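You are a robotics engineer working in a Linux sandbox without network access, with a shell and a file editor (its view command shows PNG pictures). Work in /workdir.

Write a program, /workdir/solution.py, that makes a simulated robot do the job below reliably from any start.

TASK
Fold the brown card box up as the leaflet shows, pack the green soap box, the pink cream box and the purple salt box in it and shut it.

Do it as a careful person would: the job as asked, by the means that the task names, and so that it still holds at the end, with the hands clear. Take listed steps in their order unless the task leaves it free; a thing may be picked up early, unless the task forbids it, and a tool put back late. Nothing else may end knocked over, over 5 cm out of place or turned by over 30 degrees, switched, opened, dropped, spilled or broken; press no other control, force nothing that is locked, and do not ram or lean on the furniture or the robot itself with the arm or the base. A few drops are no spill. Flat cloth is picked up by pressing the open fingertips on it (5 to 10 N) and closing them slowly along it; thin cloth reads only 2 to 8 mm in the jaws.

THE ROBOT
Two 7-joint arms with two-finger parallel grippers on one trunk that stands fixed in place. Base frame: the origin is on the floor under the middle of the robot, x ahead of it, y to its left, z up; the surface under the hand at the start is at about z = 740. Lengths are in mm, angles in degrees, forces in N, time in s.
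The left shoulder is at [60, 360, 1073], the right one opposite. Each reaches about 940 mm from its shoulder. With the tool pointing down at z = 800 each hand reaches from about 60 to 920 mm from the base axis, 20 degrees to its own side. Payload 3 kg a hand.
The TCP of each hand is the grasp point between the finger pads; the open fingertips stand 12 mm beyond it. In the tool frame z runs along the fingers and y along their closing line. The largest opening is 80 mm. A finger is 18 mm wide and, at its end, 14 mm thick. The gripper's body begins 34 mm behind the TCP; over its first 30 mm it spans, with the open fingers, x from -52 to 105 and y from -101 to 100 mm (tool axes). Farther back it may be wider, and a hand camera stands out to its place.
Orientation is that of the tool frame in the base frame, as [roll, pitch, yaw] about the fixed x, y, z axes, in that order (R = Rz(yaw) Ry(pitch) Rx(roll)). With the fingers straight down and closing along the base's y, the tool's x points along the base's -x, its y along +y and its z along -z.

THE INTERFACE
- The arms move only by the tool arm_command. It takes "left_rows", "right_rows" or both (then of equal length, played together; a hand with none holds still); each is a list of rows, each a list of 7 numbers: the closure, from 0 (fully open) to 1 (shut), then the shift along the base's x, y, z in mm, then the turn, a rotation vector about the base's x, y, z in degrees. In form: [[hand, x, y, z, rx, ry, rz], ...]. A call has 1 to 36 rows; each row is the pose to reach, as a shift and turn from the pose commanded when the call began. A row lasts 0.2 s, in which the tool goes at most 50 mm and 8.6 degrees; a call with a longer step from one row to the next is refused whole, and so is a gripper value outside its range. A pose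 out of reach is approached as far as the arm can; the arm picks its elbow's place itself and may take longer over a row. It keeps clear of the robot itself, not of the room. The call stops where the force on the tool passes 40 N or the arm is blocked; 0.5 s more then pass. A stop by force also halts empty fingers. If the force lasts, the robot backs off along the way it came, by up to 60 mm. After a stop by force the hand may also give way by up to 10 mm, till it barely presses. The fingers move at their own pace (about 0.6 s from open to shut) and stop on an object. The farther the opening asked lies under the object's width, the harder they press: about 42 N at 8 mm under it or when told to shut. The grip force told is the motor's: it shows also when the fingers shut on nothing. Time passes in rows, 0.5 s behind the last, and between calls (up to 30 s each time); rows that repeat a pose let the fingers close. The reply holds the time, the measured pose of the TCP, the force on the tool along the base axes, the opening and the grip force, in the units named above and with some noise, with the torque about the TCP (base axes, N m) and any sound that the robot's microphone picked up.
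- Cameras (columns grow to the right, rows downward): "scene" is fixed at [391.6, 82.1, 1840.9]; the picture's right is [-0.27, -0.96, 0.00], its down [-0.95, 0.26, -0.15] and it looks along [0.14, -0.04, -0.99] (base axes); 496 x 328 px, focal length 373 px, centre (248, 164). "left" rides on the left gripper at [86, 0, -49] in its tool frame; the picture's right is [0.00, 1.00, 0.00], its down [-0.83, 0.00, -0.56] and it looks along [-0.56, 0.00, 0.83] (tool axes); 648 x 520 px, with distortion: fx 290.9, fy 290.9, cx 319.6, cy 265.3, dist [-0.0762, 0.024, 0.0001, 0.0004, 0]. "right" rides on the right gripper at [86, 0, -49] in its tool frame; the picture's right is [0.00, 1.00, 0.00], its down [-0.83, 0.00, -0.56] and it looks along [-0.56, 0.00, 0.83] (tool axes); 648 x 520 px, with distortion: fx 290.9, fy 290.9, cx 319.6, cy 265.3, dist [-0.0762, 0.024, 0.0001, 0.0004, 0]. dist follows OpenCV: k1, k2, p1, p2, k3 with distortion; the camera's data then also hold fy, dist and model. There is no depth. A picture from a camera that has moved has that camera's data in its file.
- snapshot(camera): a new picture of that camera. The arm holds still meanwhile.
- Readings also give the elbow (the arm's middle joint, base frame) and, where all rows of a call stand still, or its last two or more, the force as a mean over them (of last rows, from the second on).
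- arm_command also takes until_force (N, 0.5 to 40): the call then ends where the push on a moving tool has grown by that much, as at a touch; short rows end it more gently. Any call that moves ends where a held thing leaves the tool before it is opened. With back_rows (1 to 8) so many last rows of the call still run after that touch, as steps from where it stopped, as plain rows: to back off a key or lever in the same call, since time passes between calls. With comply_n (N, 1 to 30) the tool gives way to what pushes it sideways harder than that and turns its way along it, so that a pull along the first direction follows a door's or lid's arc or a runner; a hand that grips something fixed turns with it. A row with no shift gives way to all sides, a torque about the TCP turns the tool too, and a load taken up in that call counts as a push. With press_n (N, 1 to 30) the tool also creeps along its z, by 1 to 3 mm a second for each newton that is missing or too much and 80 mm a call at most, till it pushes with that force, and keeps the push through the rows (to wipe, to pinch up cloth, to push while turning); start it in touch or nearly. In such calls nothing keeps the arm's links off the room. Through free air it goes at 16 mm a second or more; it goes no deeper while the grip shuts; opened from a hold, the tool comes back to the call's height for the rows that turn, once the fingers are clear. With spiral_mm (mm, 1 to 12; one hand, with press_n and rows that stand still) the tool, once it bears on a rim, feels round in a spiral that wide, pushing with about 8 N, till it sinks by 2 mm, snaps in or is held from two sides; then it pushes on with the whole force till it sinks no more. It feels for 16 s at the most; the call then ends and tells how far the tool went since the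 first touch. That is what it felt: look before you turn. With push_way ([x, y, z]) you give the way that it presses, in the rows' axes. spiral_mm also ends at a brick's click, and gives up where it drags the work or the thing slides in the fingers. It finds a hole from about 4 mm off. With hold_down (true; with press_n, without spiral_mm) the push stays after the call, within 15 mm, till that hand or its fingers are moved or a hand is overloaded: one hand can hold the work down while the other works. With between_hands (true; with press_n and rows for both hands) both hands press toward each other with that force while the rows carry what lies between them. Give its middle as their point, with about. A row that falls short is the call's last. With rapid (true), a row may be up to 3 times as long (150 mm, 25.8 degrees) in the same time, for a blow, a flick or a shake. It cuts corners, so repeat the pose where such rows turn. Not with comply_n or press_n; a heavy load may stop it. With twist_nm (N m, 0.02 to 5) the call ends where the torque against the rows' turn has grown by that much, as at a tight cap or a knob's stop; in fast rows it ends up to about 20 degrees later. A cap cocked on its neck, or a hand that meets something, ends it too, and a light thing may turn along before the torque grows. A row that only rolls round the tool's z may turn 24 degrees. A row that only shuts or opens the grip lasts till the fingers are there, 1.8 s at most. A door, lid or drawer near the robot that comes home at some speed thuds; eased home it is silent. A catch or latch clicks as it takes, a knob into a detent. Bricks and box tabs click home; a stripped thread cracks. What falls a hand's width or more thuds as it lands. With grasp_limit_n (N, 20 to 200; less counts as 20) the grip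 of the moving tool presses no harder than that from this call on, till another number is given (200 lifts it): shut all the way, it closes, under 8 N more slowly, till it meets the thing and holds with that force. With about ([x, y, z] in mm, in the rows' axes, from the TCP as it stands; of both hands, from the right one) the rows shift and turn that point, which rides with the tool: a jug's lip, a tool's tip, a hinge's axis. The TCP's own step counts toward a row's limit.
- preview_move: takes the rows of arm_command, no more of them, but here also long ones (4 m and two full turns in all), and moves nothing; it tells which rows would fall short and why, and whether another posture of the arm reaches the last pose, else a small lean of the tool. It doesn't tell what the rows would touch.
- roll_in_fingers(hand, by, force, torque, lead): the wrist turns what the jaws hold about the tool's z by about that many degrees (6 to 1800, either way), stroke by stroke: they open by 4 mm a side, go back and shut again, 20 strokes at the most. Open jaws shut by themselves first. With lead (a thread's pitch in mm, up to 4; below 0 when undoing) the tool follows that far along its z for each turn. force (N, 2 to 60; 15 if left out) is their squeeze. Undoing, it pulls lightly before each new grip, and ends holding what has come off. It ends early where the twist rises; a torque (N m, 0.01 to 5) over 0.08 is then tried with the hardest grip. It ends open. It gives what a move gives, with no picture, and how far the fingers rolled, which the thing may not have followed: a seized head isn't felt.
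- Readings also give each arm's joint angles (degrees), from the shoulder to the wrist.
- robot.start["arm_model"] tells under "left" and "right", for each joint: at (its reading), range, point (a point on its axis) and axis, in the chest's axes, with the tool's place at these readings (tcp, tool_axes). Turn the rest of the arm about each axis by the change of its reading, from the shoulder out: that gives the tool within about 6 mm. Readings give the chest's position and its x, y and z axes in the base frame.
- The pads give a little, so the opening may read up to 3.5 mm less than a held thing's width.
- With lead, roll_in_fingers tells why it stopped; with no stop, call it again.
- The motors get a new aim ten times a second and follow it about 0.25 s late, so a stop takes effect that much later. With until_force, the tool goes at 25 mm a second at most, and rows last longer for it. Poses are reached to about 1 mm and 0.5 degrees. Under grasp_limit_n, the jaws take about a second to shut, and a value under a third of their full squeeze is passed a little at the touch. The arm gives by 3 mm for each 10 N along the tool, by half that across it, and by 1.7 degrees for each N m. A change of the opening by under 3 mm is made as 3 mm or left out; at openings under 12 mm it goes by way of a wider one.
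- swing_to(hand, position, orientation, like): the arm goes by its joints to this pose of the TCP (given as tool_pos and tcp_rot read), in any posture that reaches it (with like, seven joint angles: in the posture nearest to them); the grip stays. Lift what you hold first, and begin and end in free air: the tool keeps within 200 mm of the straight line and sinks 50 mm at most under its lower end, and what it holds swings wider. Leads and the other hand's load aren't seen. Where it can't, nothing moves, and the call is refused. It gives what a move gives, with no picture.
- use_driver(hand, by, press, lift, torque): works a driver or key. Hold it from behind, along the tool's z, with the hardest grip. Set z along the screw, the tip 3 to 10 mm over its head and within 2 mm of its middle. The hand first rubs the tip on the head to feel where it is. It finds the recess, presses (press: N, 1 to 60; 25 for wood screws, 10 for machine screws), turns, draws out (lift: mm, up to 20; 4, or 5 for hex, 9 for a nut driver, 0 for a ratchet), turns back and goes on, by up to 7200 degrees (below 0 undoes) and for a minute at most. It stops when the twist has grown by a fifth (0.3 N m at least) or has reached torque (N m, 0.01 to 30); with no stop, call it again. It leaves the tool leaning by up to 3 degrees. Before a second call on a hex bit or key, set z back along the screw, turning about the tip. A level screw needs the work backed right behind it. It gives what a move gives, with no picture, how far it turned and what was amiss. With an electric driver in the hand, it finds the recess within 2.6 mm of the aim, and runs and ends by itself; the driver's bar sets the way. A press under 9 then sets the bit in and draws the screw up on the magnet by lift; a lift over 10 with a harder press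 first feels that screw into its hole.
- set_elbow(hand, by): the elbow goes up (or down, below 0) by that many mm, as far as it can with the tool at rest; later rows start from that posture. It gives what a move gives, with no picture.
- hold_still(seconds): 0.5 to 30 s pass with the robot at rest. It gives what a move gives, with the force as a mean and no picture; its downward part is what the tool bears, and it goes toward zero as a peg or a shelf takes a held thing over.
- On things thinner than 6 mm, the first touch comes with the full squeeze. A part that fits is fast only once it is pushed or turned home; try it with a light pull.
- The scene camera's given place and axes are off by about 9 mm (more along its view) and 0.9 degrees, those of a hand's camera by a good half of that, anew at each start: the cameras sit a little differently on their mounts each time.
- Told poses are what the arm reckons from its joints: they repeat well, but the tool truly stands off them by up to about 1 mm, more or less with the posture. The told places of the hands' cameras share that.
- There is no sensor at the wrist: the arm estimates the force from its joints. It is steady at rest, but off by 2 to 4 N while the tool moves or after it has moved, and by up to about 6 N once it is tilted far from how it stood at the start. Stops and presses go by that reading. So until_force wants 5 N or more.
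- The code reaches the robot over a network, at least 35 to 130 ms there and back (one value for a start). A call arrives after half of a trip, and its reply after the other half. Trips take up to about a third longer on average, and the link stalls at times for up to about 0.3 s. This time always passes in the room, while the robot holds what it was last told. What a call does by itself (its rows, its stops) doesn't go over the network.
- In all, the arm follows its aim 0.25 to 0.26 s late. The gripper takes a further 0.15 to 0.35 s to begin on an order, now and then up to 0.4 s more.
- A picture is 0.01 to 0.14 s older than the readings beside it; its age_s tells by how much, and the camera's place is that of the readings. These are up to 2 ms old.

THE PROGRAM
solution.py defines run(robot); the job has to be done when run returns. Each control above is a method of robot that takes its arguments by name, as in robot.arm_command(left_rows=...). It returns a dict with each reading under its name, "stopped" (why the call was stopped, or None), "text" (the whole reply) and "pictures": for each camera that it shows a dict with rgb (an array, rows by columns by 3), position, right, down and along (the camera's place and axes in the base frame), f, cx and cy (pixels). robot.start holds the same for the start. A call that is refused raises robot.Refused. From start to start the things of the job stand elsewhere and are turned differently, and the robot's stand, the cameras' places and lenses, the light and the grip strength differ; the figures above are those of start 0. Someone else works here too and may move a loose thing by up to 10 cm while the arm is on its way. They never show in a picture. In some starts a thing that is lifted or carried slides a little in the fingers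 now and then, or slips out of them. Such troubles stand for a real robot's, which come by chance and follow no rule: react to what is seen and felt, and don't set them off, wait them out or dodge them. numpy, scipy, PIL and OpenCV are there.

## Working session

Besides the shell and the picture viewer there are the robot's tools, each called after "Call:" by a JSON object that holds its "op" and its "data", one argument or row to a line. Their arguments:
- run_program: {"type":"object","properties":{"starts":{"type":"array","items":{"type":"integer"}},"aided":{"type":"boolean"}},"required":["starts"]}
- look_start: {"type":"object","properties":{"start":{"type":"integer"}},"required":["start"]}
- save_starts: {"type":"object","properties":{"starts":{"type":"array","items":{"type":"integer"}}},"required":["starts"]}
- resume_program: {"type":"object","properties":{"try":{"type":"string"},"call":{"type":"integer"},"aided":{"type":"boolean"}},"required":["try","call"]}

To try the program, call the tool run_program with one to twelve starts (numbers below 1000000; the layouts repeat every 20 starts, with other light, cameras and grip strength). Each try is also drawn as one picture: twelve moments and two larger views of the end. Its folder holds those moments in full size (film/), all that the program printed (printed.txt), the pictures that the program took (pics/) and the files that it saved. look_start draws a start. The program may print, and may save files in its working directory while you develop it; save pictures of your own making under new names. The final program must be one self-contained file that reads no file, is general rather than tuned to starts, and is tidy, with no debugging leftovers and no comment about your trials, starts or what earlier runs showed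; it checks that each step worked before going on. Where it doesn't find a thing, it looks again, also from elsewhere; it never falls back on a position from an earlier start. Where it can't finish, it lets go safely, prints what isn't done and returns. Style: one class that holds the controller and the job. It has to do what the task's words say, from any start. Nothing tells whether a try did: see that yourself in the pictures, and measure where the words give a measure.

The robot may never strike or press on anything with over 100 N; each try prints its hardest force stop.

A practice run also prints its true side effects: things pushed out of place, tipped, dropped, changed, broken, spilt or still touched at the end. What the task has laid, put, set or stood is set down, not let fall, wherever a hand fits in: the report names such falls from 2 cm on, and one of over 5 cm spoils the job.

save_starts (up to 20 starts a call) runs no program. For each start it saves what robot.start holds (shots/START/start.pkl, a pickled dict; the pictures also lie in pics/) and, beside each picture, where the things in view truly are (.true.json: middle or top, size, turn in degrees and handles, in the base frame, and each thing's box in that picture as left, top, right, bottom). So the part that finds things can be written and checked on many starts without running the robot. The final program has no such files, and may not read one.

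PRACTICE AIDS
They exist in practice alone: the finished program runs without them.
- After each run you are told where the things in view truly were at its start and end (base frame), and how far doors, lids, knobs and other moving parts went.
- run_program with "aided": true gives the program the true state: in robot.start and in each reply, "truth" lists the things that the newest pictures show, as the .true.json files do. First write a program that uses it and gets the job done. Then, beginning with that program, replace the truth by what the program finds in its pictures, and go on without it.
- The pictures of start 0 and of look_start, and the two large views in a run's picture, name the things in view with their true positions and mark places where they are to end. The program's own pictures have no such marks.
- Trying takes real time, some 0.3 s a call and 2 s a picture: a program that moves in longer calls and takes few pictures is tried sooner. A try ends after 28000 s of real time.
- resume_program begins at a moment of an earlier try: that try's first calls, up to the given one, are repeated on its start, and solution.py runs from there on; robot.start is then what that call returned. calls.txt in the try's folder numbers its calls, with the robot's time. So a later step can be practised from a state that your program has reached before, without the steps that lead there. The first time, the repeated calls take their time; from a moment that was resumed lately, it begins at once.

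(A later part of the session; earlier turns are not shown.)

View /workdir/view/packed2.png

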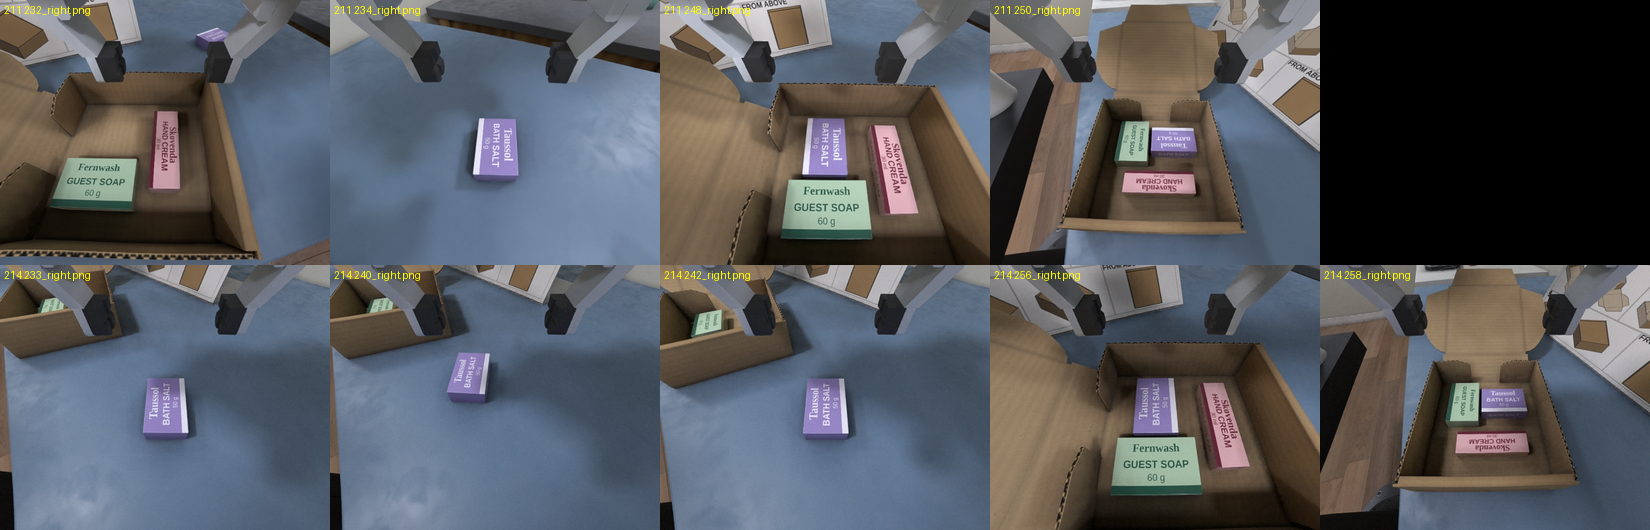

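```bash
cd /workdir && sed -n 230,250p runs/067_start214/calls.txt | cut -c1-260; grep -n "def " solution.py | sed -n 1,200p
```

```text
230 367.6 s arm_command
231 368.5 s arm_command
232 370.3 s arm_command
233 371.1 s arm_command
234 372.2 s arm_command
235 373.0 s arm_command
236 375.6 s arm_command
237 376.6 s arm_command
238 377.4 s arm_command
239 378.7 s arm_command
240 381.3 s arm_command
241 383.7 s arm_command
242 385.7 s hold_still
243 386.5 s arm_command
244 388.6 s hold_still
245 389.4 s arm_command
246 391.9 s hold_still
247 394.3 s arm_command
248 395.7 s arm_command
249 395.7 s snapshot
250 397.3 s arm_command
28:def vec(*values):
32:def sin(angle):
36:def cos(angle):
40:def spin(angle):
44:def attitude(angles):
48:def both_halves(half):
99:def station(hands, supported, yaws, best):
127:    def __init__(self, robot):
140:    def measured(self, hand):
145:    def at(self, point, angles, finger=0, gap=np.nan):
150:    def tip(self, waypoint, finger=0):
153:    def shifted(self, hand, shift=(0, 0, 0), gap=np.nan):
156:    def opening(self, hand):
159:    def rows_through(self, ways, step, turn):
171:    def command(self, hand, row):
176:    def move(self, left=(), right=(), step=40, turn=7, carrying=False, roughly=False, **options):
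206:    def resync(self, hands):
212:    def go(self, hand, *way, **options):
215:    def wait(self, seconds):
218:    def grip(self, hand, gap, rows=4, **options):
221:    def risen(self, hand, height):
224:    def untwist(self, hand):
238:    def parked(self, hand):
246:    def view_of(self, camera, picture):
265:    def look(self, camera):
268:    def eye(self, view):
274:    def project(self, view, points):
288:    def sample(image, pixels, smooth=False):
292:    def from_above(self, view):
298:    def match(evidence, shapes_at, yaws, around=None):
317:    def world(self, points):
320:    def local(self, points):
323:    def placements(self):
332:    def rim(self):
341:    def along_outline(outline):
351:    def silhouette(self, view):
363:    def edges(self, view, span):
390:    def fit(self, views, creases=(), calibrate=False, spans=(14, 7, 3)):
401:        def adopt(values):
406:        def misses(values):
413:        def residuals(values):
425:    def search(self, views, yaws, around=None):
433:        def shapes_at(yaw):
442:    def over_table(self, view):
449:    def on_level(self, view, pixels, height):
459:    def gauge(self, views, creases):
475:    def agrees(self, views):
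480:    def locate(self, *cameras, creases=()):
499:    def map_room(self, views):
513:        def shapes_at(yaw):
514:            def foot(margin):
523:    def inside_table(self, points):
526:    def find_carton(self, view, kind):
545:        def misses(values, size):
556:    def note_cartons(self, views):
565:    def clearance(self, points, cartons):
567:        def in_frame(origin, yaw):
580:    def slack(self, boxes, station):
582:        def placed(points, poses=boxes):
601:    def plan(self, station):
614:    def holds(self, hand, part):
617:    def attach(self, hand, part):
621:    def track(self):
627:    def lift_off(self, hand):
636:    def let_go(self):
640:    def hover(self, spots, creases=()):
649:    def inspect(self, hand, spot):
659:    def expect(self, crease, least):
663:    def bear_down(self, hand, part, point, angles):
671:    def press(self, hand, force, brace=(0, 0)):
680:    def hold_base(self):
689:    def wall_creases(self):
692:    def pinch(self, hand, part):
710:    def check_pinch(self):
714:    def held_at(self, lift, tipped=0):
720:    def slide_to(self, box):
729:    def bring_to(self, station, hand, part):
739:    def facing(angles, outward):
743:    def peel(self, hand, crease, outward, width, angles, dip, arc, away):
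747:        def spot(out, z):
770:    def fold_up(self, hand, panel, crease, outward, width, angles, tilt, dip, last):
775:        def spot(out, z):
778:        def behind(a):
798:    def raise_side(self, side):
810:    def place_blank(self, side):
816:    def fold_front_ear(self, side):
827:        def astride(*points):
837:    def lift_front(self):
850:    def at_front(self, y, z, lean, finger=0, gap=np.nan):
854:    def roll_front(self):
858:        def rolling(front, curl, out):
878:    def tucking(self, curl, out, lean):
885:    def tuck_inner_wall(self, curl):
897:    def lock_tabs(self):
899:        def astride(z, gap, rows=1, y=-86):
917:    def fold_front(self):
942:    def fold_back_ear(self, side):
943:        def around(a, z=36):
960:    def fold_back_wall(self):
977:    def over_carton(self, kind, z, gap=np.nan):
982:    def seek(self, kind):
1007:    def is_packed(self, kind):
1013:    def pack(self, kind):
1030:    def put_in(self, kind, depth):
1034:        def over_slot(z):
1058:    def place_tray(self, station):
1064:    def hold_lid(self):
1076:    def fold_wing(self, side):
1085:    def fold_flap(self):
1095:    def on_flap(self, back, lid, flap, roll):
1103:    def cupping(self, roll, y=93.5, z=45):
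1107:    def swing_lid(self):
1123:    def push_lid(self):
1134:    def tuck_flap(self):
1136:        def load():
1139:        def lower(roll, *way):
1151:    def is_shut(self, height):
1156:    def shut_lid(self):
1179:    def survey(self):
1181:        def views_from(left, right):
1199:    def steps(self):
1221:    def attempt(self, name, step):
1233:    def withdraw(self):
1240:    def run(self):
1252:def run(robot):
```

Call:
{"op": "run_program", "data": {
  "starts": [302,303,305,306,312,313,315,318,328,329,336,334]
}}

```text
start 302: the program ran to its end; ended at 619 s after 379 calls; force stops 0; side effects: none; picture: runs/068_start302/film.png
truly, at the start (base frame, mm): brown card box middle [515.0, 122.0, 741.0], turned 6.0 degrees; green soap box middle [447.0, -246.0, 751.0], turned -50.0 degrees; brown card box inside top [515.0, 124.0, 743.0], turned 6.0 degrees; pink cream box middle [549.0, -190.0, 751.0], turned 133.0 degrees; purple salt box middle [701.0, -127.0, 751.0], turned -135.0 degrees; brown card box right side middle [630.0, 135.0, 741.0], turned to -0.0 degrees (shut 90.0, open 0.0); brown card box right back ear middle [617.0, 252.0, 741.0], turned to 0.0 degrees (shut 90.0, open 0.0); brown card box back wall middle [502.0, 243.0, 741.0], turned to -0.0 degrees (shut 90.0, open 0.0); brown card box right front ear middle [643.0, 18.0, 741.0], turned to -0.0 degrees (shut 90.0, open 0.0); brown card box front wall middle [528.0, 2.0, 741.0], turned to -0.0 degrees (shut 90.0, open 0.0); brown card box wall top middle [532.0, -30.0, 741.0], turned to -0.0 degrees (shut 90.0, open 0.0); brown card box left side middle [400.0, 110.0, 741.0], turned to 0.0 degrees (shut 90.0, open 0.0); brown card box left back ear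 middle [387.0, 227.0, 741.0], turned to 0.0 degrees (shut 90.0, open 0.0); brown card box inner wall middle [535.0, -61.0, 741.0], turned to -0.0 degrees (shut 90.0, open 0.0); brown card box right lid wing middle [593.0, 372.0, 741.0], turned to 0.0 degrees (shut 90.0, open 0.0); brown card box left front ear middle [413.0, -7.0, 741.0], turned to -0.0 degrees (shut 90.0, open 0.0)
truly, at the end (base frame, mm): brown card box wall top middle [538.0, -213.0, 800.0], turned to 87.8 degrees (shut 90.0, open 0.0); brown card box front wall middle [538.0, -217.0, 771.0], turned to 89.5 degrees (shut 90.0, open 0.0); brown card box inner wall middle [537.0, -210.0, 771.0], turned to 91.5 degrees (shut 90.0, open 0.0); brown card box left side middle [449.0, -127.0, 771.0], turned to 89.6 degrees (shut 90.0, open 0.0); brown card box left lid wing middle [457.0, -122.0, 774.0], turned to 98.8 degrees (shut 90.0, open 0.0); brown card box lid middle [536.0, -118.0, 797.0], turned to 93.8 degrees (shut 90.0, open 0.0); brown card box right lid wing middle [614.0, -119.0, 774.0], turned to 98.6 degrees (shut 90.0, open 0.0); brown card box right side middle [622.0, -123.0, 771.0], turned to 90.0 degrees (shut 90.0, open 0.0)
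truly, parts that move: brown card box right side turns from 90 (shut) to 0 (open) degrees: -0 at the start, -0 to 157.7 on the way, 90 at the end; brown card box right back ear turns from 90 (shut) to 0 (open) degrees: 0 at the start, -65 to 157.5 on the way, 89.5 at the end; brown card box back wall turns from 90 (shut) to 0 (open) degrees: -0 at the start, -0.2 to 88.1 on the way, 88 at the end; brown card box right front ear turns from 90 (shut) to 0 (open) degrees: -0 at the start, -67.4 to 151.6 on the way, 89.6 at the end; brown card box front wall turns from 90 (shut) to 0 (open) degrees: -0 at the start, -0 to 90.5 on the way, 89.5 at the end; brown card box wall top turns from 90 (shut) to 0 (open) degrees: -0 at the start, -0 to 97.5 on the way, 87.8 at the end; brown card box left side turns from 90 (shut) to 0 (open) degrees: 0 at the start, 0 to 157.1 on the way, 89.6 at the end; brown card box left back ear turns from 90 (shut) to 0 (open) degrees: 0 at the start, -65.4 to 154.1 on the way, 89.5 at the end
green soap box: a move was cut short (stopped in row 6 (right hand): the held thing left the tool; the commanded pose is now the measured one)
green soap box: a move was cut short (stopped in row 4 (right hand): the held thing left the tool; the commanded pose is now the measured one)
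pink cream box: a move was cut short (stopped in row 5 (right hand): the held thing left the tool; the commanded pose is now the measured one)
The box is folded, packed and shut.

start 303: the program ran to its end; ended at 550 s after 339 calls; force stops 0; side effects: none; picture: runs/068_start303/film.png
truly, at the start (base frame, mm): brown card box middle [651.0, 56.0, 741.0], turned 19.0 degrees; green soap box middle [451.0, -79.0, 751.0], turned 140.0 degrees; brown card box inside top [651.0, 58.0, 743.0], turned 19.0 degrees; pink cream box middle [504.0, -362.0, 751.0], turned -73.0 degrees; purple salt box middle [690.0, -346.0, 751.0], turned -32.0 degrees; brown card box left back ear middle [504.0, 130.0, 741.0], turned to 0.0 degrees (shut 90.0, open 0.0); brown card box back wall middle [612.0, 171.0, 741.0], turned to -0.0 degrees (shut 90.0, open 0.0); brown card box left lid wing middle [475.0, 250.0, 741.0], turned to 0.0 degrees (shut 90.0, open 0.0); brown card box left side middle [542.0, 19.0, 741.0], turned to 0.0 degrees (shut 90.0, open 0.0); brown card box lid middle [575.0, 280.0, 741.0], turned to 0.0 degrees (shut 90.0, open 0.0); brown card box right back ear middle [723.0, 205.0, 741.0], turned to 0.0 degrees (shut 90.0, open 0.0); brown card box right lid wing middle [673.0, 317.0, 741.0], turned to 0.0 degrees (shut 90.0, open 0.0); brown card box lid flap middle [539.0, 385.0, 741.0], turned to 0.0 degrees (shut 90.0, open 0.0); brown card box right side middle [761.0, 94.0, 741.0], turned to -0.0 degrees (shut 90.0, open 0.0); brown card box left front ear middle [580.0, -92.0, 741.0], turned to -0.0 degrees (shut 90.0, open 0.0); brown card box front wall middle [690.0, -58.0, 741.0], turned to -0.0 degrees (shut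 90.0, open 0.0)
truly, at the end (base frame, mm): brown card box wall top middle [552.0, -236.0, 800.0], turned to 87.4 degrees (shut 90.0, open 0.0); brown card box front wall middle [552.0, -239.0, 771.0], turned to 89.5 degrees (shut 90.0, open 0.0); brown card box inner wall middle [552.0, -232.0, 771.0], turned to 91.9 degrees (shut 90.0, open 0.0); brown card box left side middle [463.0, -150.0, 771.0], turned to 89.6 degrees (shut 90.0, open 0.0); brown card box left lid wing middle [471.0, -145.0, 774.0], turned to 99.2 degrees (shut 90.0, open 0.0); brown card box lid middle [549.0, -140.0, 796.0], turned to 94.2 degrees (shut 90.0, open 0.0)
truly, parts that move: brown card box left back ear turns from 90 (shut) to 0 (open) degrees: 0 at the start, -65.9 to 157.5 on the way, 89.5 at the end; brown card box back wall turns from 90 (shut) to 0 (open) degrees: -0 at the start, -0.3 to 88.5 on the way, 88 at the end; brown card box left lid wing turns from 90 (shut) to 0 (open) degrees: 0 at the start, 0 to 167.3 on the way, 99.2 at the end; brown card box left side turns from 90 (shut) to 0 (open) degrees: 0 at the start, 0 to 157.3 on the way, 89.6 at the end; brown card box lid turns from 90 (shut) to 0 (open) degrees: 0 at the start, -2.6 to 94.2 on the way, 94.2 at the end; brown card box right back ear turns from 90 (shut) to 0 (open) degrees: 0 at the start, -64.8 to 160.3 on the way, 89.5 at the end; brown card box right lid wing turns from 90 (shut) to 0 (open) degrees: 0 at the start, 0 to 167.3 on the way, 99.1 at the end; brown card box lid flap turns from 90 (shut) to 0 (open) degrees: 0 at the start, 0 to 101.8 on the way, 85.7 at the end
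The box is folded, packed and shut.

start 305: the program ran to its end; ended at 529 s after 330 calls; force stops 0; side effects: none; picture: runs/068_start305/film.png
truly, at the start (base frame, mm): brown card box middle [593.0, -9.0, 741.0], turned -20.0 degrees; green soap box middle [531.0, -321.0, 751.0], turned -174.0 degrees; brown card box inside top [594.0, -7.0, 743.0], turned -20.0 degrees; pink cream box middle [676.0, -299.0, 751.0], turned 20.0 degrees; purple salt box middle [436.0, -312.0, 751.0], turned -125.0 degrees; brown card box back wall middle [635.0, 105.0, 741.0], turned to -0.0 degrees (shut 90.0, open 0.0); brown card box lid middle [675.0, 213.0, 741.0], turned to 0.0 degrees (shut 90.0, open 0.0); brown card box right back ear middle [742.0, 61.0, 741.0], turned to 0.0 degrees (shut 90.0, open 0.0); brown card box right lid wing middle [775.0, 180.0, 741.0], turned to 0.0 degrees (shut 90.0, open 0.0); brown card box left lid wing middle [578.0, 253.0, 741.0], turned to 0.0 degrees (shut 90.0, open 0.0); brown card box left back ear middle [526.0, 142.0, 741.0], turned to 0.0 degrees (shut 90.0, open 0.0); brown card box lid flap middle [714.0, 317.0, 741.0], turned to 0.0 degrees (shut 90.0, open 0.0); brown card box inner wall middle [529.0, -182.0, 741.0], turned to -0.0 degrees (shut 90.0, open 0.0); brown card box right side middle [702.0, -49.0, 741.0], turned to -0.0 degrees (shut 90.0, open 0.0); brown card box left side middle [485.0, 32.0, 741.0], turned to 0.0 degrees (shut 90.0, open 0.0); brown card box wall top middle [540.0, -152.0, 741.0], turned to -0.0 degrees (shut 90.0, open 0.0)
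truly, at the end (base frame, mm): brown card box wall top middle [552.0, -236.0, 800.0], turned to 85.8 degrees (shut 90.0, open 0.0); brown card box front wall middle [552.0, -240.0, 771.0], turned to 89.5 degrees (shut 90.0, open 0.0); brown card box inner wall middle [551.0, -232.0, 771.0], turned to 93.5 degrees (shut 90.0, open 0.0); brown card box left side middle [462.0, -150.0, 771.0], turned to 89.6 degrees (shut 90.0, open 0.0); brown card box left lid wing middle [470.0, -146.0, 773.0], turned to 98.7 degrees (shut 90.0, open 0.0); brown card box lid middle [549.0, -141.0, 796.0], turned to 94.2 degrees (shut 90.0, open 0.0)
truly, parts that move: brown card box back wall turns from 90 (shut) to 0 (open) degrees: -0 at the start, -0.4 to 88.7 on the way, 88 at the end; brown card box lid turns from 90 (shut) to 0 (open) degrees: 0 at the start, -2.4 to 94.2 on the way, 94.2 at the end; brown card box right back ear turns from 90 (shut) to 0 (open) degrees: 0 at the start, -67.2 to 160.2 on the way, 89.5 at the end; brown card box right lid wing turns from 90 (shut) to 0 (open) degrees: 0 at the start, 0 to 167.5 on the way, 99.1 at the end; brown card box left lid wing turns from 90 (shut) to 0 (open) degrees: 0 at the start, 0 to 166.6 on the way, 98.7 at the end; brown card box left back ear turns from 90 (shut) to 0 (open) degrees: 0 at the start, -67 to 156.6 on the way, 89.5 at the end; brown card box lid flap turns from 90 (shut) to 0 (open) degrees: 0 at the start, 0 to 102.1 on the way, 85.7 at the end; brown card box inner wall turns from 90 (shut) to 0 (open) degrees: -0 at the start, -1.1 to 110.2 on the way, 93.5 at the end
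The box is folded, packed and shut.

start 306: the program ran to its end; ended at 559 s after 342 calls; force stops 0; side effects: none; picture: runs/068_start306/film.png
truly, at the start (base frame, mm): brown card box middle [516.0, 198.0, 741.0], turned 16.0 degrees; green soap box middle [432.0, -163.0, 751.0], turned -105.0 degrees; brown card box inside top [516.0, 199.0, 743.0], turned 16.0 degrees; pink cream box middle [581.0, -196.0, 751.0], turned 94.0 degrees; purple salt box middle [582.0, -52.0, 751.0], turned 177.0 degrees; brown card box right back ear middle [594.0, 343.0, 741.0], turned to 0.0 degrees (shut 90.0, open 0.0); brown card box right side middle [627.0, 230.0, 741.0], turned to -0.0 degrees (shut 90.0, open 0.0); brown card box back wall middle [482.0, 314.0, 741.0], turned to -0.0 degrees (shut 90.0, open 0.0); brown card box inner wall middle [568.0, 20.0, 741.0], turned to -0.0 degrees (shut 90.0, open 0.0); brown card box right lid wing middle [550.0, 457.0, 741.0], turned to 0.0 degrees (shut 90.0, open 0.0); brown card box right front ear middle [660.0, 117.0, 741.0], turned to -0.0 degrees (shut 90.0, open 0.0); brown card box wall top middle [559.0, 50.0, 741.0], turned to -0.0 degrees (shut 90.0, open 0.0); brown card box lid middle [450.0, 424.0, 741.0], turned to 0.0 degrees (shut 90.0, open 0.0); brown card box front wall middle [550.0, 82.0, 741.0], turned to -0.0 degrees (shut 90.0, open 0.0); brown card box left front ear middle [438.0, 52.0, 741.0], turned to -0.0 degrees (shut 90.0, open 0.0); brown card box left back ear middle [372.0, 278.0, 741.0], turned to 0.0 degrees (shut 90.0, open 0.0)
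truly, at the end (base frame, mm): brown card box wall top middle [551.0, -235.0, 800.0], turned to 86.0 degrees (shut 90.0, open 0.0); brown card box front wall middle [551.0, -238.0, 771.0], turned to 89.5 degrees (shut 90.0, open 0.0); brown card box inner wall middle [551.0, -231.0, 771.0], turned to 93.3 degrees (shut 90.0, open 0.0); brown card box left side middle [462.0, -148.0, 771.0], turned to 89.6 degrees (shut 90.0, open 0.0); brown card box left lid wing middle [470.0, -144.0, 774.0], turned to 98.4 degrees (shut 90.0, open 0.0); brown card box lid middle [549.0, -139.0, 797.0], turned to 94.0 degrees (shut 90.0, open 0.0); brown card box right lid wing middle [627.0, -140.0, 774.0], turned to 99.2 degrees (shut 90.0, open 0.0)
truly, parts that move: brown card box right back ear turns from 90 (shut) to 0 (open) degrees: 0 at the start, -65.2 to 153.7 on the way, 89.5 at the end; brown card box right side turns from 90 (shut) to 0 (open) degrees: -0 at the start, -0 to 157.3 on the way, 89.8 at the end; brown card box back wall turns from 90 (shut) to 0 (open) degrees: -0 at the start, -0.1 to 88.7 on the way, 88 at the end; brown card box inner wall turns from 90 (shut) to 0 (open) degrees: -0 at the start, -1.6 to 107.9 on the way, 93.3 at the end; brown card box right lid wing turns from 90 (shut) to 0 (open) degrees: 0 at the start, 0 to 167.3 on the way, 99.2 at the end; brown card box right front ear turns from 90 (shut) to 0 (open) degrees: -0 at the start, -66 to 151.4 on the way, 89.6 at the end; brown card box wall top turns from 90 (shut) to 0 (open) degrees: -0 at the start, -0 to 89.6 on the way, 86 at the end; brown card box lid turns from 90 (shut) to 0 (open) degrees: 0 at the start, -2.5 to 94 on the way, 94 at the end
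The box is folded, packed and shut.

start 312: the program ran to its end; ended at 540 s after 322 calls; force stops 1, the hardest at 40 N; side effects: none; picture: runs/068_start312/film.png
truly, at the start (base frame, mm): brown card box middle [501.0, 162.0, 741.0], turned -10.0 degrees; green soap box middle [637.0, -131.0, 751.0], turned 108.0 degrees; brown card box inside top [501.0, 164.0, 743.0], turned -10.0 degrees; pink cream box middle [499.0, -241.0, 751.0], turned 34.0 degrees; purple salt box middle [432.0, -141.0, 751.0], turned -98.0 degrees; brown card box back wall middle [522.0, 281.0, 741.0], turned to -0.0 degrees (shut 90.0, open 0.0); brown card box right back ear middle [635.0, 258.0, 741.0], turned to 0.0 degrees (shut 90.0, open 0.0); brown card box right side middle [615.0, 142.0, 741.0], turned to -0.0 degrees (shut 90.0, open 0.0); brown card box lid middle [542.0, 395.0, 741.0], turned to 0.0 degrees (shut 90.0, open 0.0); brown card box right lid wing middle [646.0, 380.0, 741.0], turned to 0.0 degrees (shut 90.0, open 0.0); brown card box left back ear middle [408.0, 298.0, 741.0], turned to 0.0 degrees (shut 90.0, open 0.0); brown card box left side middle [387.0, 182.0, 741.0], turned to -0.0 degrees (shut 90.0, open 0.0); brown card box left lid wing middle [440.0, 417.0, 741.0], turned to 0.0 degrees (shut 90.0, open 0.0); brown card box inner wall middle [468.0, -20.0, 741.0], turned to -0.0 degrees (shut 90.0, open 0.0); brown card box right front ear middle [594.0, 26.0, 741.0], turned to -0.0 degrees (shut 90.0, open 0.0); brown card box front wall middle [480.0, 43.0, 741.0], turned to -0.0 degrees (shut 90.0, open 0.0)
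truly, at the end (base frame, mm): brown card box middle [551.0, -145.0, 741.0], turned 1.0 degrees; brown card box wall top middle [553.0, -234.0, 800.0], turned to 85.3 degrees (shut 90.0, open 0.0); brown card box front wall middle [553.0, -237.0, 771.0], turned to 89.5 degrees (shut 90.0, open 0.0); brown card box inner wall middle [553.0, -230.0, 771.0], turned to 94.0 degrees (shut 90.0, open 0.0); brown card box left side middle [464.0, -147.0, 771.0], turned to 89.7 degrees (shut 90.0, open 0.0); brown card box left lid wing middle [472.0, -143.0, 774.0], turned to 99.3 degrees (shut 90.0, open 0.0); brown card box lid middle [551.0, -138.0, 796.0], turned to 94.2 degrees (shut 90.0, open 0.0); brown card box right lid wing middle [629.0, -139.0, 773.0], turned to 99.1 degrees (shut 90.0, open 0.0)
truly, parts that move: brown card box back wall turns from 90 (shut) to 0 (open) degrees: -0 at the start, -0.2 to 88.4 on the way, 88 at the end; brown card box right back ear turns from 90 (shut) to 0 (open) degrees: 0 at the start, -64.9 to 158.6 on the way, 89.5 at the end; brown card box right side turns from 90 (shut) to 0 (open) degrees: -0 at the start, -0 to 157.6 on the way, 89.9 at the end; brown card box lid turns from 90 (shut) to 0 (open) degrees: 0 at the start, -2.6 to 94.2 on the way, 94.2 at the end; brown card box right lid wing turns from 90 (shut) to 0 (open) degrees: 0 at the start, 0 to 167.2 on the way, 99.1 at the end; brown card box left back ear turns from 90 (shut) to 0 (open) degrees: 0 at the start, -66.8 to 157.7 on the way, 89.5 at the end; brown card box left side turns from 90 (shut) to 0 (open) degrees: -0 at the start, -0 to 157.5 on the way, 89.7 at the end; brown card box left lid wing turns from 90 (shut) to 0 (open) degrees: 0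 at the start, 0 to 167.6 on the way, 99.3 at the end
Trouble trying to bring the lid within reach: a move was cut short (stopped in row 3 (right hand): the force on the tool passed its limit at 40 N (the readings are from after the stop); the commanded pose is now the measured one).
The box is folded, packed and shut.

start 313: the program ran to its end; ended at 634 s after 411 calls; force stops 1, the hardest at 40 N; side effects: none; picture: runs/068_start313/film.png
truly, at the start (base frame, mm): brown card box middle [590.0, 206.0, 741.0], turned -12.0 degrees; green soap box middle [599.0, -218.0, 751.0], turned 44.0 degrees; brown card box inside top [591.0, 208.0, 743.0], turned -12.0 degrees; pink cream box middle [712.0, -271.0, 751.0], turned -9.0 degrees; purple salt box middle [811.0, -100.0, 751.0], turned 46.0 degrees; brown card box left side middle [477.0, 230.0, 741.0], turned to -0.0 degrees (shut 90.0, open 0.0); brown card box left front ear middle [453.0, 115.0, 741.0], turned to -0.0 degrees (shut 90.0, open 0.0); brown card box front wall middle [565.0, 88.0, 741.0], turned to -0.0 degrees (shut 90.0, open 0.0); brown card box left back ear middle [502.0, 345.0, 741.0], turned to 0.0 degrees (shut 90.0, open 0.0); brown card box back wall middle [615.0, 324.0, 741.0], turned to -0.0 degrees (shut 90.0, open 0.0); brown card box wall top middle [558.0, 56.0, 741.0], turned to -0.0 degrees (shut 90.0, open 0.0); brown card box right side middle [703.0, 182.0, 741.0], turned to -0.0 degrees (shut 90.0, open 0.0); brown card box inner wall middle [552.0, 25.0, 741.0], turned to -0.0 degrees (shut 90.0, open 0.0); brown card box right front ear middle [679.0, 67.0, 741.0], turned to -0.0 degrees (shut 90.0, open 0.0); brown card box right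 back ear middle [728.0, 297.0, 741.0], turned to 0.0 degrees (shut 90.0, open 0.0); brown card box lid middle [639.0, 437.0, 741.0], turned to 0.0 degrees (shut 90.0, open 0.0)
truly, at the end (base frame, mm): brown card box middle [548.0, -144.0, 741.0], turned 1.0 degrees; brown card box wall top middle [550.0, -233.0, 800.0], turned to 84.5 degrees (shut 90.0, open 0.0); brown card box front wall middle [550.0, -236.0, 771.0], turned to 89.5 degrees (shut 90.0, open 0.0); brown card box inner wall middle [550.0, -229.0, 772.0], turned to 94.7 degrees (shut 90.0, open 0.0); brown card box left side middle [462.0, -146.0, 771.0], turned to 89.8 degrees (shut 90.0, open 0.0); brown card box left lid wing middle [470.0, -142.0, 774.0], turned to 98.8 degrees (shut 90.0, open 0.0); brown card box lid middle [548.0, -137.0, 797.0], turned to 93.8 degrees (shut 90.0, open 0.0); brown card box right lid wing middle [627.0, -139.0, 774.0], turned to 99.0 degrees (shut 90.0, open 0.0)
truly, parts that move: brown card box left side turns from 90 (shut) to 0 (open) degrees: -0 at the start, -0 to 157.8 on the way, 89.8 at the end; brown card box left front ear turns from 90 (shut) to 0 (open) degrees: -0 at the start, -68.1 to 150.5 on the way, 89.6 at the end; brown card box front wall turns from 90 (shut) to 0 (open) degrees: -0 at the start, -0 to 90.6 on the way, 89.5 at the end; brown card box left back ear turns from 90 (shut) to 0 (open) degrees: 0 at the start, -68 to 157.8 on the way, 89.5 at the end; brown card box back wall turns from 90 (shut) to 0 (open) degrees: -0 at the start, -0.6 to 88.3 on the way, 88 at the end; brown card box wall top turns from 90 (shut) to 0 (open) degrees: -0 at the start, -0 to 89.1 on the way, 84.5 at the end; brown card box right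 side turns from 90 (shut) to 0 (open) degrees: -0 at the start, -0 to 157 on the way, 90 at the end; brown card box inner wall turns from 90 (shut) to 0 (open) degrees: -0 at the start, -1.5 to 114.5 on the way, 94.7 at the end
Trouble trying to raise the first side: a move was cut short (stopped in row 6 (left hand): the force on the tool passed its limit at 40 N (the readings are from after the stop); the commanded pose is now the measured one).
purple salt box: a move was cut short (stopped in row 4 (right hand): the held thing left the tool; the commanded pose is now the measured one)
Trouble trying to fold the near wing: the crease stands at only -1 degrees.
The box is folded, packed and shut.

start 315: the program ran to its end; ended at 580 s after 359 calls; force stops 1, the hardest at 40 N; side effects: none; picture: runs/068_start315/film.png
truly, at the start (base frame, mm): brown card box middle [584.0, 67.0, 741.0], turned 1.0 degrees; green soap box middle [480.0, -239.0, 751.0], turned 173.0 degrees; brown card box inside top [584.0, 69.0, 743.0], turned 1.0 degrees; pink cream box middle [620.0, -201.0, 751.0], turned 9.0 degrees; purple salt box middle [636.0, -338.0, 751.0], turned -67.0 degrees; brown card box back wall middle [582.0, 188.0, 741.0], turned to -0.0 degrees (shut 90.0, open 0.0); brown card box left back ear middle [466.0, 183.0, 741.0], turned to 0.0 degrees (shut 90.0, open 0.0); brown card box left side middle [468.0, 65.0, 741.0], turned to 0.0 degrees (shut 90.0, open 0.0); brown card box lid middle [580.0, 303.0, 741.0], turned to 0.0 degrees (shut 90.0, open 0.0); brown card box right back ear middle [697.0, 187.0, 741.0], turned to 0.0 degrees (shut 90.0, open 0.0); brown card box left lid wing middle [475.0, 305.0, 741.0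], turned to 0.0 degrees (shut 90.0, open 0.0); brown card box right side middle [700.0, 69.0, 741.0], turned to -0.0 degrees (shut 90.0, open 0.0); brown card box right lid wing middle [685.0, 309.0, 741.0], turned to 0.0 degrees (shut 90.0, open 0.0); brown card box front wall middle [586.0, -54.0, 741.0], turned to -0.0 degrees (shut 90.0, open 0.0); brown card box inner wall middle [587.0, -118.0, 741.0], turned to -0.0 degrees (shut 90.0, open 0.0); brown card box left front ear middle [471.0, -53.0, 741.0], turned to -0.0 degrees (shut 90.0, open 0.0)
truly, at the end (base frame, mm): brown card box wall top middle [549.0, -236.0, 800.0], turned to 86.4 degrees (shut 90.0, open 0.0); brown card box front wall middle [549.0, -239.0, 771.0], turned to 89.5 degrees (shut 90.0, open 0.0); brown card box inner wall middle [549.0, -232.0, 771.0], turned to 92.9 degrees (shut 90.0, open 0.0); brown card box left side middle [452.0, -159.0, 771.0], turned to 89.9 degrees (shut 90.0, open 0.0); brown card box left lid wing middle [460.0, -153.0, 774.0], turned to 98.5 degrees (shut 90.0, open 0.0); brown card box lid middle [538.0, -141.0, 796.0], turned to 94.1 degrees (shut 90.0, open 0.0)
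truly, parts that move: brown card box back wall turns from 90 (shut) to 0 (open) degrees: -0 at the start, -0.6 to 88 on the way, 88 at the end; brown card box left back ear turns from 90 (shut) to 0 (open) degrees: 0 at the start, -64.5 to 160.1 on the way, 89.5 at the end; brown card box left side turns from 90 (shut) to 0 (open) degrees: 0 at the start, 0 to 156.8 on the way, 89.9 at the end; brown card box lid turns from 90 (shut) to 0 (open) degrees: 0 at the start, -2.6 to 94.1 on the way, 94.1 at the end; brown card box right back ear turns from 90 (shut) to 0 (open) degrees: 0 at the start, -65.9 to 158.7 on the way, 89.5 at the end; brown card box left lid wing turns from 90 (shut) to 0 (open) degrees: 0 at the start, 0 to 166.2 on the way, 98.5 at the end; brown card box right side turns from 90 (shut) to 0 (open) degrees: -0 at the start, -0 to 157.7 on the way, 89.6 at the end; brown card box right lid wing turns from 90 (shut) to 0 (open) degrees: 0 at the start, 0 to 166.6 on the way, 98.7 at the end
Trouble trying to fold the far front ear: a move was cut short (stopped in row 4 (left hand): the force on the tool passed its limit at 40 N (the readings are from after the stop); the commanded pose is now the measured one).
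The box is folded, packed and shut.

start 318: the program ran to its end; ended at 544 s after 345 calls; force stops 0; side effects: none; picture: runs/068_start318/film.png
truly, at the start (base frame, mm): brown card box middle [457.0, 196.0, 741.0], turned -26.0 degrees; green soap box middle [531.0, -219.0, 751.0], turned -66.0 degrees; brown card box inside top [458.0, 197.0, 743.0], turned -26.0 degrees; pink cream box middle [386.0, -238.0, 751.0], turned 144.0 degrees; purple salt box middle [345.0, -100.0, 751.0], turned -6.0 degrees; leaflet middle [824.0, 152.0, 873.0], turned -81.0 degrees; brown card box right side middle [561.0, 145.0, 741.0], turned to -0.0 degrees (shut 90.0, open 0.0); brown card box right back ear middle [613.0, 250.0, 741.0], turned to 0.0 degrees (shut 90.0, open 0.0); brown card box back wall middle [511.0, 304.0, 741.0], turned to -0.0 degrees (shut 90.0, open 0.0); brown card box right front ear middle [509.0, 39.0, 741.0], turned to -0.0 degrees (shut 90.0, open 0.0); brown card box right lid wing middle [658.0, 365.0, 741.0], turned to 0.0 degrees (shut 90.0, open 0.0); brown card box front wall middle [404.0, 88.0, 741.0], turned to -0.0 degrees (shut 90.0, open 0.0); brown card box lid middle [562.0, 408.0, 741.0], turned to 0.0 degrees (shut 90.0, open 0.0); brown card box wall top middle [389.0, 59.0, 741.0], turned to -0.0 degrees (shut 90.0, open 0.0); brown card box left side middle [354.0, 247.0, 741.0], turned to -0.0 degrees (shut 90.0, open 0.0); brown card box left back ear middle [406.0, 353.0, 741.0], turned to 0.0 degrees (shut 90.0, open 0.0)
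truly, at the end (base frame, mm): brown card box middle [479.0, -147.0, 741.0], turned 6.0 degrees; brown card box wall top middle [488.0, -235.0, 800.0], turned to 85.1 degrees (shut 90.0, open 0.0); brown card box front wall middle [489.0, -238.0, 771.0], turned to 89.5 degrees (shut 90.0, open 0.0); brown card box inner wall middle [488.0, -231.0, 771.0], turned to 94.1 degrees (shut 90.0, open 0.0); brown card box left side middle [393.0, -156.0, 771.0], turned to 89.7 degrees (shut 90.0, open 0.0); brown card box left lid wing middle [400.0, -151.0, 773.0], turned to 99.1 degrees (shut 90.0, open 0.0); brown card box lid middle [478.0, -140.0, 796.0], turned to 94.2 degrees (shut 90.0, open 0.0); brown card box right lid wing middle [556.0, -134.0, 774.0], turned to 99.4 degrees (shut 90.0, open 0.0); brown card box right side middle [565.0, -137.0, 771.0], turned to 90.0 degrees (shut 90.0, open 0.0)
truly, parts that move: brown card box right side turns from 90 (shut) to 0 (open) degrees: -0 at the start, -0 to 157.8 on the way, 90 at the end; brown card box right back ear turns from 90 (shut) to 0 (open) degrees: 0 at the start, -66.4 to 159 on the way, 89.5 at the end; brown card box back wall turns from 90 (shut) to 0 (open) degrees: -0 at the start, -0.1 to 90.1 on the way, 88 at the end; brown card box right front ear turns from 90 (shut) to 0 (open) degrees: -0 at the start, -67.7 to 151.1 on the way, 89.6 at the end; brown card box right lid wing turns from 90 (shut) to 0 (open) degrees: 0 at the start, 0 to 167.7 on the way, 99.4 at the end; brown card box front wall turns from 90 (shut) to 0 (open) degrees: -0 at the start, -0 to 90.6 on the way, 89.5 at the end; brown card box lid turns from 90 (shut) to 0 (open) degrees: 0 at the start, -2.5 to 94.2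 on the way, 94.2 at the end; brown card box wall top turns from 90 (shut) to 0 (open) degrees: -0 at the start, -0 to 90.7 on the way, 85.1 at the end
The box is folded, packed and shut.

start 328: the program ran to its end; ended at 562 s after 343 calls; force stops 0; side effects: none; picture: runs/068_start328/film.png
truly, at the start (base frame, mm): brown card box middle [519.0, 142.0, 741.0], turned 1.0 degrees; green soap box middle [564.0, -214.0, 751.0], turned -152.0 degrees; brown card box inside top [519.0, 144.0, 743.0], turned 1.0 degrees; pink cream box middle [545.0, -302.0, 751.0], turned -11.0 degrees; purple salt box middle [765.0, -258.0, 751.0], turned -108.0 degrees; brown card box right side middle [635.0, 144.0, 741.0], turned to -0.0 degrees (shut 90.0, open 0.0); brown card box right back ear middle [632.0, 262.0, 741.0], turned to 0.0 degrees (shut 90.0, open 0.0); brown card box right front ear middle [636.0, 27.0, 741.0], turned to -0.0 degrees (shut 90.0, open 0.0); brown card box back wall middle [517.0, 263.0, 741.0], turned to -0.0 degrees (shut 90.0, open 0.0); brown card box front wall middle [521.0, 22.0, 741.0], turned to -0.0 degrees (shut 90.0, open 0.0); brown card box wall top middle [521.0, -11.0, 741.0], turned to -0.0 degrees (shut 90.0, open 0.0); brown card box left side middle [403.0, 140.0, 741.0], turned to -0.0 degrees (shut 90.0, open 0.0); brown card box inner wall middle [522.0, -43.0, 741.0], turned to -0.0 degrees (shut 90.0, open 0.0); brown card box left back ear middle [401.0, 258.0, 741.0], turned to 0.0 degrees (shut 90.0, open 0.0); brown card box left front ear middle [405.0, 23.0, 741.0], turned to -0.0 degrees (shut 90.0, open 0.0); brown card box right lid wing middle [620.0, 384.0, 741.0], turned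 to 0.0 degrees (shut 90.0, open 0.0)
truly, at the end (base frame, mm): brown card box wall top middle [552.0, -236.0, 800.0], turned to 84.6 degrees (shut 90.0, open 0.0); brown card box front wall middle [552.0, -240.0, 771.0], turned to 89.5 degrees (shut 90.0, open 0.0); brown card box inner wall middle [552.0, -232.0, 772.0], turned to 94.7 degrees (shut 90.0, open 0.0); brown card box left side middle [463.0, -150.0, 771.0], turned to 89.7 degrees (shut 90.0, open 0.0); brown card box left lid wing middle [471.0, -146.0, 774.0], turned to 98.0 degrees (shut 90.0, open 0.0); brown card box lid middle [550.0, -141.0, 797.0], turned to 93.6 degrees (shut 90.0, open 0.0)
truly, parts that move: brown card box right side turns from 90 (shut) to 0 (open) degrees: -0 at the start, -0 to 158.1 on the way, 89.8 at the end; brown card box right back ear turns from 90 (shut) to 0 (open) degrees: 0 at the start, -67.8 to 160.7 on the way, 89.5 at the end; brown card box right front ear turns from 90 (shut) to 0 (open) degrees: -0 at the start, -68.7 to 149.8 on the way, 89.6 at the end; brown card box back wall turns from 90 (shut) to 0 (open) degrees: -0 at the start, -1.3 to 87.9 on the way, 87.9 at the end; brown card box front wall turns from 90 (shut) to 0 (open) degrees: -0 at the start, -0 to 90.5 on the way, 89.5 at the end; brown card box wall top turns from 90 (shut) to 0 (open) degrees: -0 at the start, -0 to 96 on the way, 84.6 at the end; brown card box left side turns from 90 (shut) to 0 (open) degrees: -0 at the start, -0 to 156.6 on the way, 89.7 at the end; brown card box inner wall turns from 90 (shut) to 0 (open) degrees: -0 at the start, -1.1 to 111.1 on the way, 94.7 at the end
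pink cream box: a move was cut short (stopped in row 4 (right hand): the held thing left the tool; the commanded pose is now the measured one)
purple salt box: a move was cut short (stopped in row 5 (right hand): the held thing left the tool; the commanded pose is now the measured one)
The box is folded, packed and shut.

start 329: the program ran to its end; ended at 566 s after 352 calls; force stops 0; side effects: none; picture: runs/068_start329/film.png
truly, at the start (base frame, mm): brown card box middle [466.0, 206.0, 741.0], turned -44.0 degrees; green soap box middle [428.0, -193.0, 751.0], turned 119.0 degrees; brown card box inside top [467.0, 208.0, 743.0], turned -44.0 degrees; pink cream box middle [571.0, -166.0, 751.0], turned -52.0 degrees; purple salt box middle [581.0, -32.0, 751.0], turned -119.0 degrees; brown card box back wall middle [549.0, 294.0, 741.0], turned to -0.0 degrees (shut 90.0, open 0.0); brown card box right back ear middle [631.0, 212.0, 741.0], turned to 0.0 degrees (shut 90.0, open 0.0); brown card box lid middle [629.0, 377.0, 741.0], turned to 0.0 degrees (shut 90.0, open 0.0); brown card box right lid wing middle [707.0, 308.0, 741.0], turned to 0.0 degrees (shut 90.0, open 0.0); brown card box right side middle [550.0, 127.0, 741.0], turned to -0.0 degrees (shut 90.0, open 0.0); brown card box left back ear middle [464.0, 371.0, 741.0], turned to 0.0 degrees (shut 90.0, open 0.0); brown card box left lid wing middle [556.0, 452.0, 741.0], turned to 0.0 degrees (shut 90.0, open 0.0); brown card box left side middle [382.0, 286.0, 741.0], turned to 0.0 degrees (shut 90.0, open 0.0); brown card box lid flap middle [705.0, 458.0, 741.0], turned to 0.0 degrees (shut 90.0, open 0.0); brown card box front wall middle [383.0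, 119.0, 741.0], turned to -0.0 degrees (shut 90.0, open 0.0); brown card box right front ear middle [469.0, 42.0, 741.0], turned to -0.0 degrees (shut 90.0, open 0.0)
truly, at the end (base frame, mm): brown card box wall top middle [554.0, -234.0, 800.0], turned to 86.2 degrees (shut 90.0, open 0.0); brown card box front wall middle [554.0, -238.0, 771.0], turned to 89.5 degrees (shut 90.0, open 0.0); brown card box inner wall middle [554.0, -231.0, 771.0], turned to 93.1 degrees (shut 90.0, open 0.0); brown card box left side middle [465.0, -149.0, 771.0], turned to 89.9 degrees (shut 90.0, open 0.0); brown card box left lid wing middle [472.0, -144.0, 773.0], turned to 98.3 degrees (shut 90.0, open 0.0); brown card box lid middle [551.0, -139.0, 796.0], turned to 94.2 degrees (shut 90.0, open 0.0); stepped wall panel middle [571.0, -842.0, 789.0], turned -90.0 degrees
truly, parts that move: brown card box back wall turns from 90 (shut) to 0 (open) degrees: -0 at the start, -0.1 to 88.2 on the way, 88 at the end; brown card box right back ear turns from 90 (shut) to 0 (open) degrees: 0 at the start, -66 to 158.9 on the way, 89.5 at the end; brown card box lid turns from 90 (shut) to 0 (open) degrees: 0 at the start, -2.5 to 94.2 on the way, 94.2 at the end; brown card box right lid wing turns from 90 (shut) to 0 (open) degrees: 0 at the start, 0 to 167.4 on the way, 99.1 at the end; brown card box right side turns from 90 (shut) to 0 (open) degrees: -0 at the start, -0 to 157.3 on the way, 90 at the end; brown card box left back ear turns from 90 (shut) to 0 (open) degrees: 0 at the start, -65.4 to 160.3 on the way, 89.5 at the end; brown card box left lid wing turns from 90 (shut) to 0 (open) degrees: 0 at the start, 0 to 166.1 on the way, 98.3 at the end; brown card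 box left side turns from 90 (shut) to 0 (open) degrees: 0 at the start, 0 to 157.1 on the way, 89.9 at the end
green soap box: a move was cut short (stopped in row 3 (right hand): the held thing left the tool; the commanded pose is now the measured one)
The box is folded, packed and shut.

start 336: the program ran to its end; ended at 524 s after 324 calls; force stops 0; side effects: none; picture: runs/068_start336/film.png
truly, at the start (base frame, mm): brown card box middle [443.0, 124.0, 741.0], turned 14.0 degrees; green soap box middle [340.0, -260.0, 751.0], turned 4.0 degrees; brown card box inside top [443.0, 125.0, 743.0], turned 14.0 degrees; pink cream box middle [629.0, -128.0, 751.0], turned -118.0 degrees; purple salt box middle [580.0, -277.0, 751.0], turned 16.0 degrees; leaflet middle [799.0, 112.0, 873.0], turned -88.0 degrees; brown card box right side middle [556.0, 151.0, 741.0], turned to -0.0 degrees (shut 90.0, open 0.0); brown card box right back ear middle [528.0, 265.0, 741.0], turned to 0.0 degrees (shut 90.0, open 0.0); brown card box right front ear middle [583.0, 37.0, 741.0], turned to -0.0 degrees (shut 90.0, open 0.0); brown card box back wall middle [415.0, 241.0, 741.0], turned to -0.0 degrees (shut 90.0, open 0.0); brown card box front wall middle [472.0, 6.0, 741.0], turned to -0.0 degrees (shut 90.0, open 0.0); brown card box inner wall middle [487.0, -56.0, 741.0], turned to -0.0 degrees (shut 90.0, open 0.0); brown card box wall top middle [480.0, -25.0, 741.0], turned to -0.0 degrees (shut 90.0, open 0.0); brown card box right lid wing middle [488.0, 381.0, 741.0], turned to 0.0 degrees (shut 90.0, open 0.0); brown card box left side middle [331.0, 96.0, 741.0], turned to -0.0 degrees (shut 90.0, open 0.0); brown card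 box left front ear middle [359.0, -18.0, 741.0], turned to -0.0 degrees (shut 90.0, open 0.0)
truly, at the end (base frame, mm): brown card box middle [466.0, -144.0, 741.0], turned 6.0 degrees; green soap box middle [429.0, -117.0, 754.0], turned 96.0 degrees; brown card box wall top middle [476.0, -232.0, 800.0], turned to 87.2 degrees (shut 90.0, open 0.0); brown card box lid flap middle [475.0, -223.0, 798.0], turned to 92.4 degrees (shut 90.0, open 0.0); brown card box front wall middle [476.0, -235.0, 771.0], turned to 89.5 degrees (shut 90.0, open 0.0); brown card box inner wall middle [475.0, -228.0, 771.0], turned to 92.0 degrees (shut 90.0, open 0.0); brown card box left lid wing middle [388.0, -151.0, 789.0], turned to 99.0 degrees (shut 90.0, open 0.0); brown card box left side middle [380.0, -154.0, 771.0], turned to 89.5 degrees (shut 90.0, open 0.0); brown card box lid middle [465.0, -136.0, 811.0], turned to 85.0 degrees (shut 90.0, open 0.0); brown card box right lid wing middle [544.0, -133.0, 789.0], turned to 98.7 degrees (shut 90.0, open 0.0); brown card box right side middle [552.0, -134.0, 771.0], turned to 89.6 degrees (shut 90.0, open 0.0)
truly, parts that move: brown card box right side turns from 90 (shut) to 0 (open) degrees: -0 at the start, -0 to 158 on the way, 89.6 at the end; brown card box right back ear turns from 90 (shut) to 0 (open) degrees: 0 at the start, -67.2 to 159.1 on the way, 89.4 at the end; brown card box right front ear turns from 90 (shut) to 0 (open) degrees: -0 at the start, -68.4 to 150.5 on the way, 89.6 at the end; brown card box back wall turns from 90 (shut) to 0 (open) degrees: -0 at the start, -0.3 to 88.9 on the way, 87.3 at the end; brown card box front wall turns from 90 (shut) to 0 (open) degrees: -0 at the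 start, -0 to 90.5 on the way, 89.5 at the end; brown card box inner wall turns from 90 (shut) to 0 (open) degrees: -0 at the start, -1.1 to 108.9 on the way, 92 at the end; brown card box wall top turns from 90 (shut) to 0 (open) degrees: -0 at the start, -0 to 93.8 on the way, 87.2 at the end; brown card box right lid wing turns from 90 (shut) to 0 (open) degrees: 0 at the start, 0 to 166.5 on the way, 98.7 at the end
Trouble trying to shut the lid: a pose was out of reach.
The box is folded, packed and shut.

start 334: the program ran to its end; ended at 536 s after 338 calls; force stops 0; side effects: none; picture: runs/068_start334/film.png
truly, at the start (base frame, mm): brown card box middle [499.0, 87.0, 741.0], turned -3.0 degrees; green soap box middle [698.0, -211.0, 751.0], turned -20.0 degrees; brown card box inside top [500.0, 89.0, 743.0], turned -3.0 degrees; pink cream box middle [575.0, -285.0, 751.0], turned 168.0 degrees; purple salt box middle [501.0, -198.0, 751.0], turned 55.0 degrees; leaflet middle [814.0, 191.0, 873.0], turned -82.0 degrees; brown card box right side middle [615.0, 82.0, 741.0], turned to -0.0 degrees (shut 90.0, open 0.0); brown card box right back ear middle [620.0, 199.0, 741.0], turned to 0.0 degrees (shut 90.0, open 0.0); brown card box back wall middle [505.0, 208.0, 741.0], turned to -0.0 degrees (shut 90.0, open 0.0); brown card box right front ear middle [609.0, -36.0, 741.0], turned to -0.0 degrees (shut 90.0, open 0.0); brown card box right lid wing middle [615.0, 322.0, 741.0], turned to 0.0 degrees (shut 90.0, open 0.0); brown card box front wall middle [494.0, -34.0, 741.0], turned to -0.0 degrees (shut 90.0, open 0.0); brown card box lid middle [510.0, 323.0, 741.0], turned to 0.0 degrees (shut 90.0, open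 0.0); brown card box wall top middle [492.0, -66.0, 741.0], turned to -0.0 degrees (shut 90.0, open 0.0); brown card box left side middle [384.0, 92.0, 741.0], turned to 0.0 degrees (shut 90.0, open 0.0); brown card box left back ear middle [390.0, 210.0, 741.0], turned to 0.0 degrees (shut 90.0, open 0.0)
truly, at the end (base frame, mm): brown card box middle [477.0, -149.0, 741.0], turned 7.0 degrees; brown card box wall top middle [488.0, -237.0, 800.0], turned to 87.3 degrees (shut 90.0, open 0.0); brown card box front wall middle [488.0, -240.0, 771.0], turned to 89.5 degrees (shut 90.0, open 0.0); brown card box inner wall middle [487.0, -233.0, 771.0], turned to 92.0 degrees (shut 90.0, open 0.0); brown card box left side middle [391.0, -160.0, 771.0], turned to 89.6 degrees (shut 90.0, open 0.0); brown card box left lid wing middle [399.0, -155.0, 774.0], turned to 99.0 degrees (shut 90.0, open 0.0); brown card box lid middle [476.0, -142.0, 797.0], turned to 93.6 degrees (shut 90.0, open 0.0); brown card box right lid wing middle [555.0, -136.0, 774.0], turned to 98.5 degrees (shut 90.0, open 0.0); brown card box right side middle [563.0, -139.0, 771.0], turned to 89.5 degrees (shut 90.0, open 0.0)
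truly, parts that move: brown card box right side turns from 90 (shut) to 0 (open) degrees: -0 at the start, -0 to 157.7 on the way, 89.5 at the end; brown card box right back ear turns from 90 (shut) to 0 (open) degrees: 0 at the start, -65.3 to 156.5 on the way, 89.5 at the end; brown card box back wall turns from 90 (shut) to 0 (open) degrees: -0 at the start, -0.1 to 88.3 on the way, 87.9 at the end; brown card box right front ear turns from 90 (shut) to 0 (open) degrees: -0 at the start, -67.5 to 151 on the way, 89.6 at the end; brown card box right lid wing turns from 90 (shut) to 0 (open) degrees: 0 at the start, 0 to 166.3 on the way, 98.5 at the end; brown card box front wall turns from 90 (shut) to 0 (open) degrees: -0 at the start, -0 to 90.5 on the way, 89.5 at the end; brown card box lid turns from 90 (shut) to 0 (open) degrees: 0 at the start, -2.6 to 93.6 on the way, 93.6 at the end; brown card box wall top turns from 90 (shut) to 0 (open) degrees: -0 at the start, -0 to 96.1 on the way, 87.3 at the end
The box is folded, packed and shut.
```

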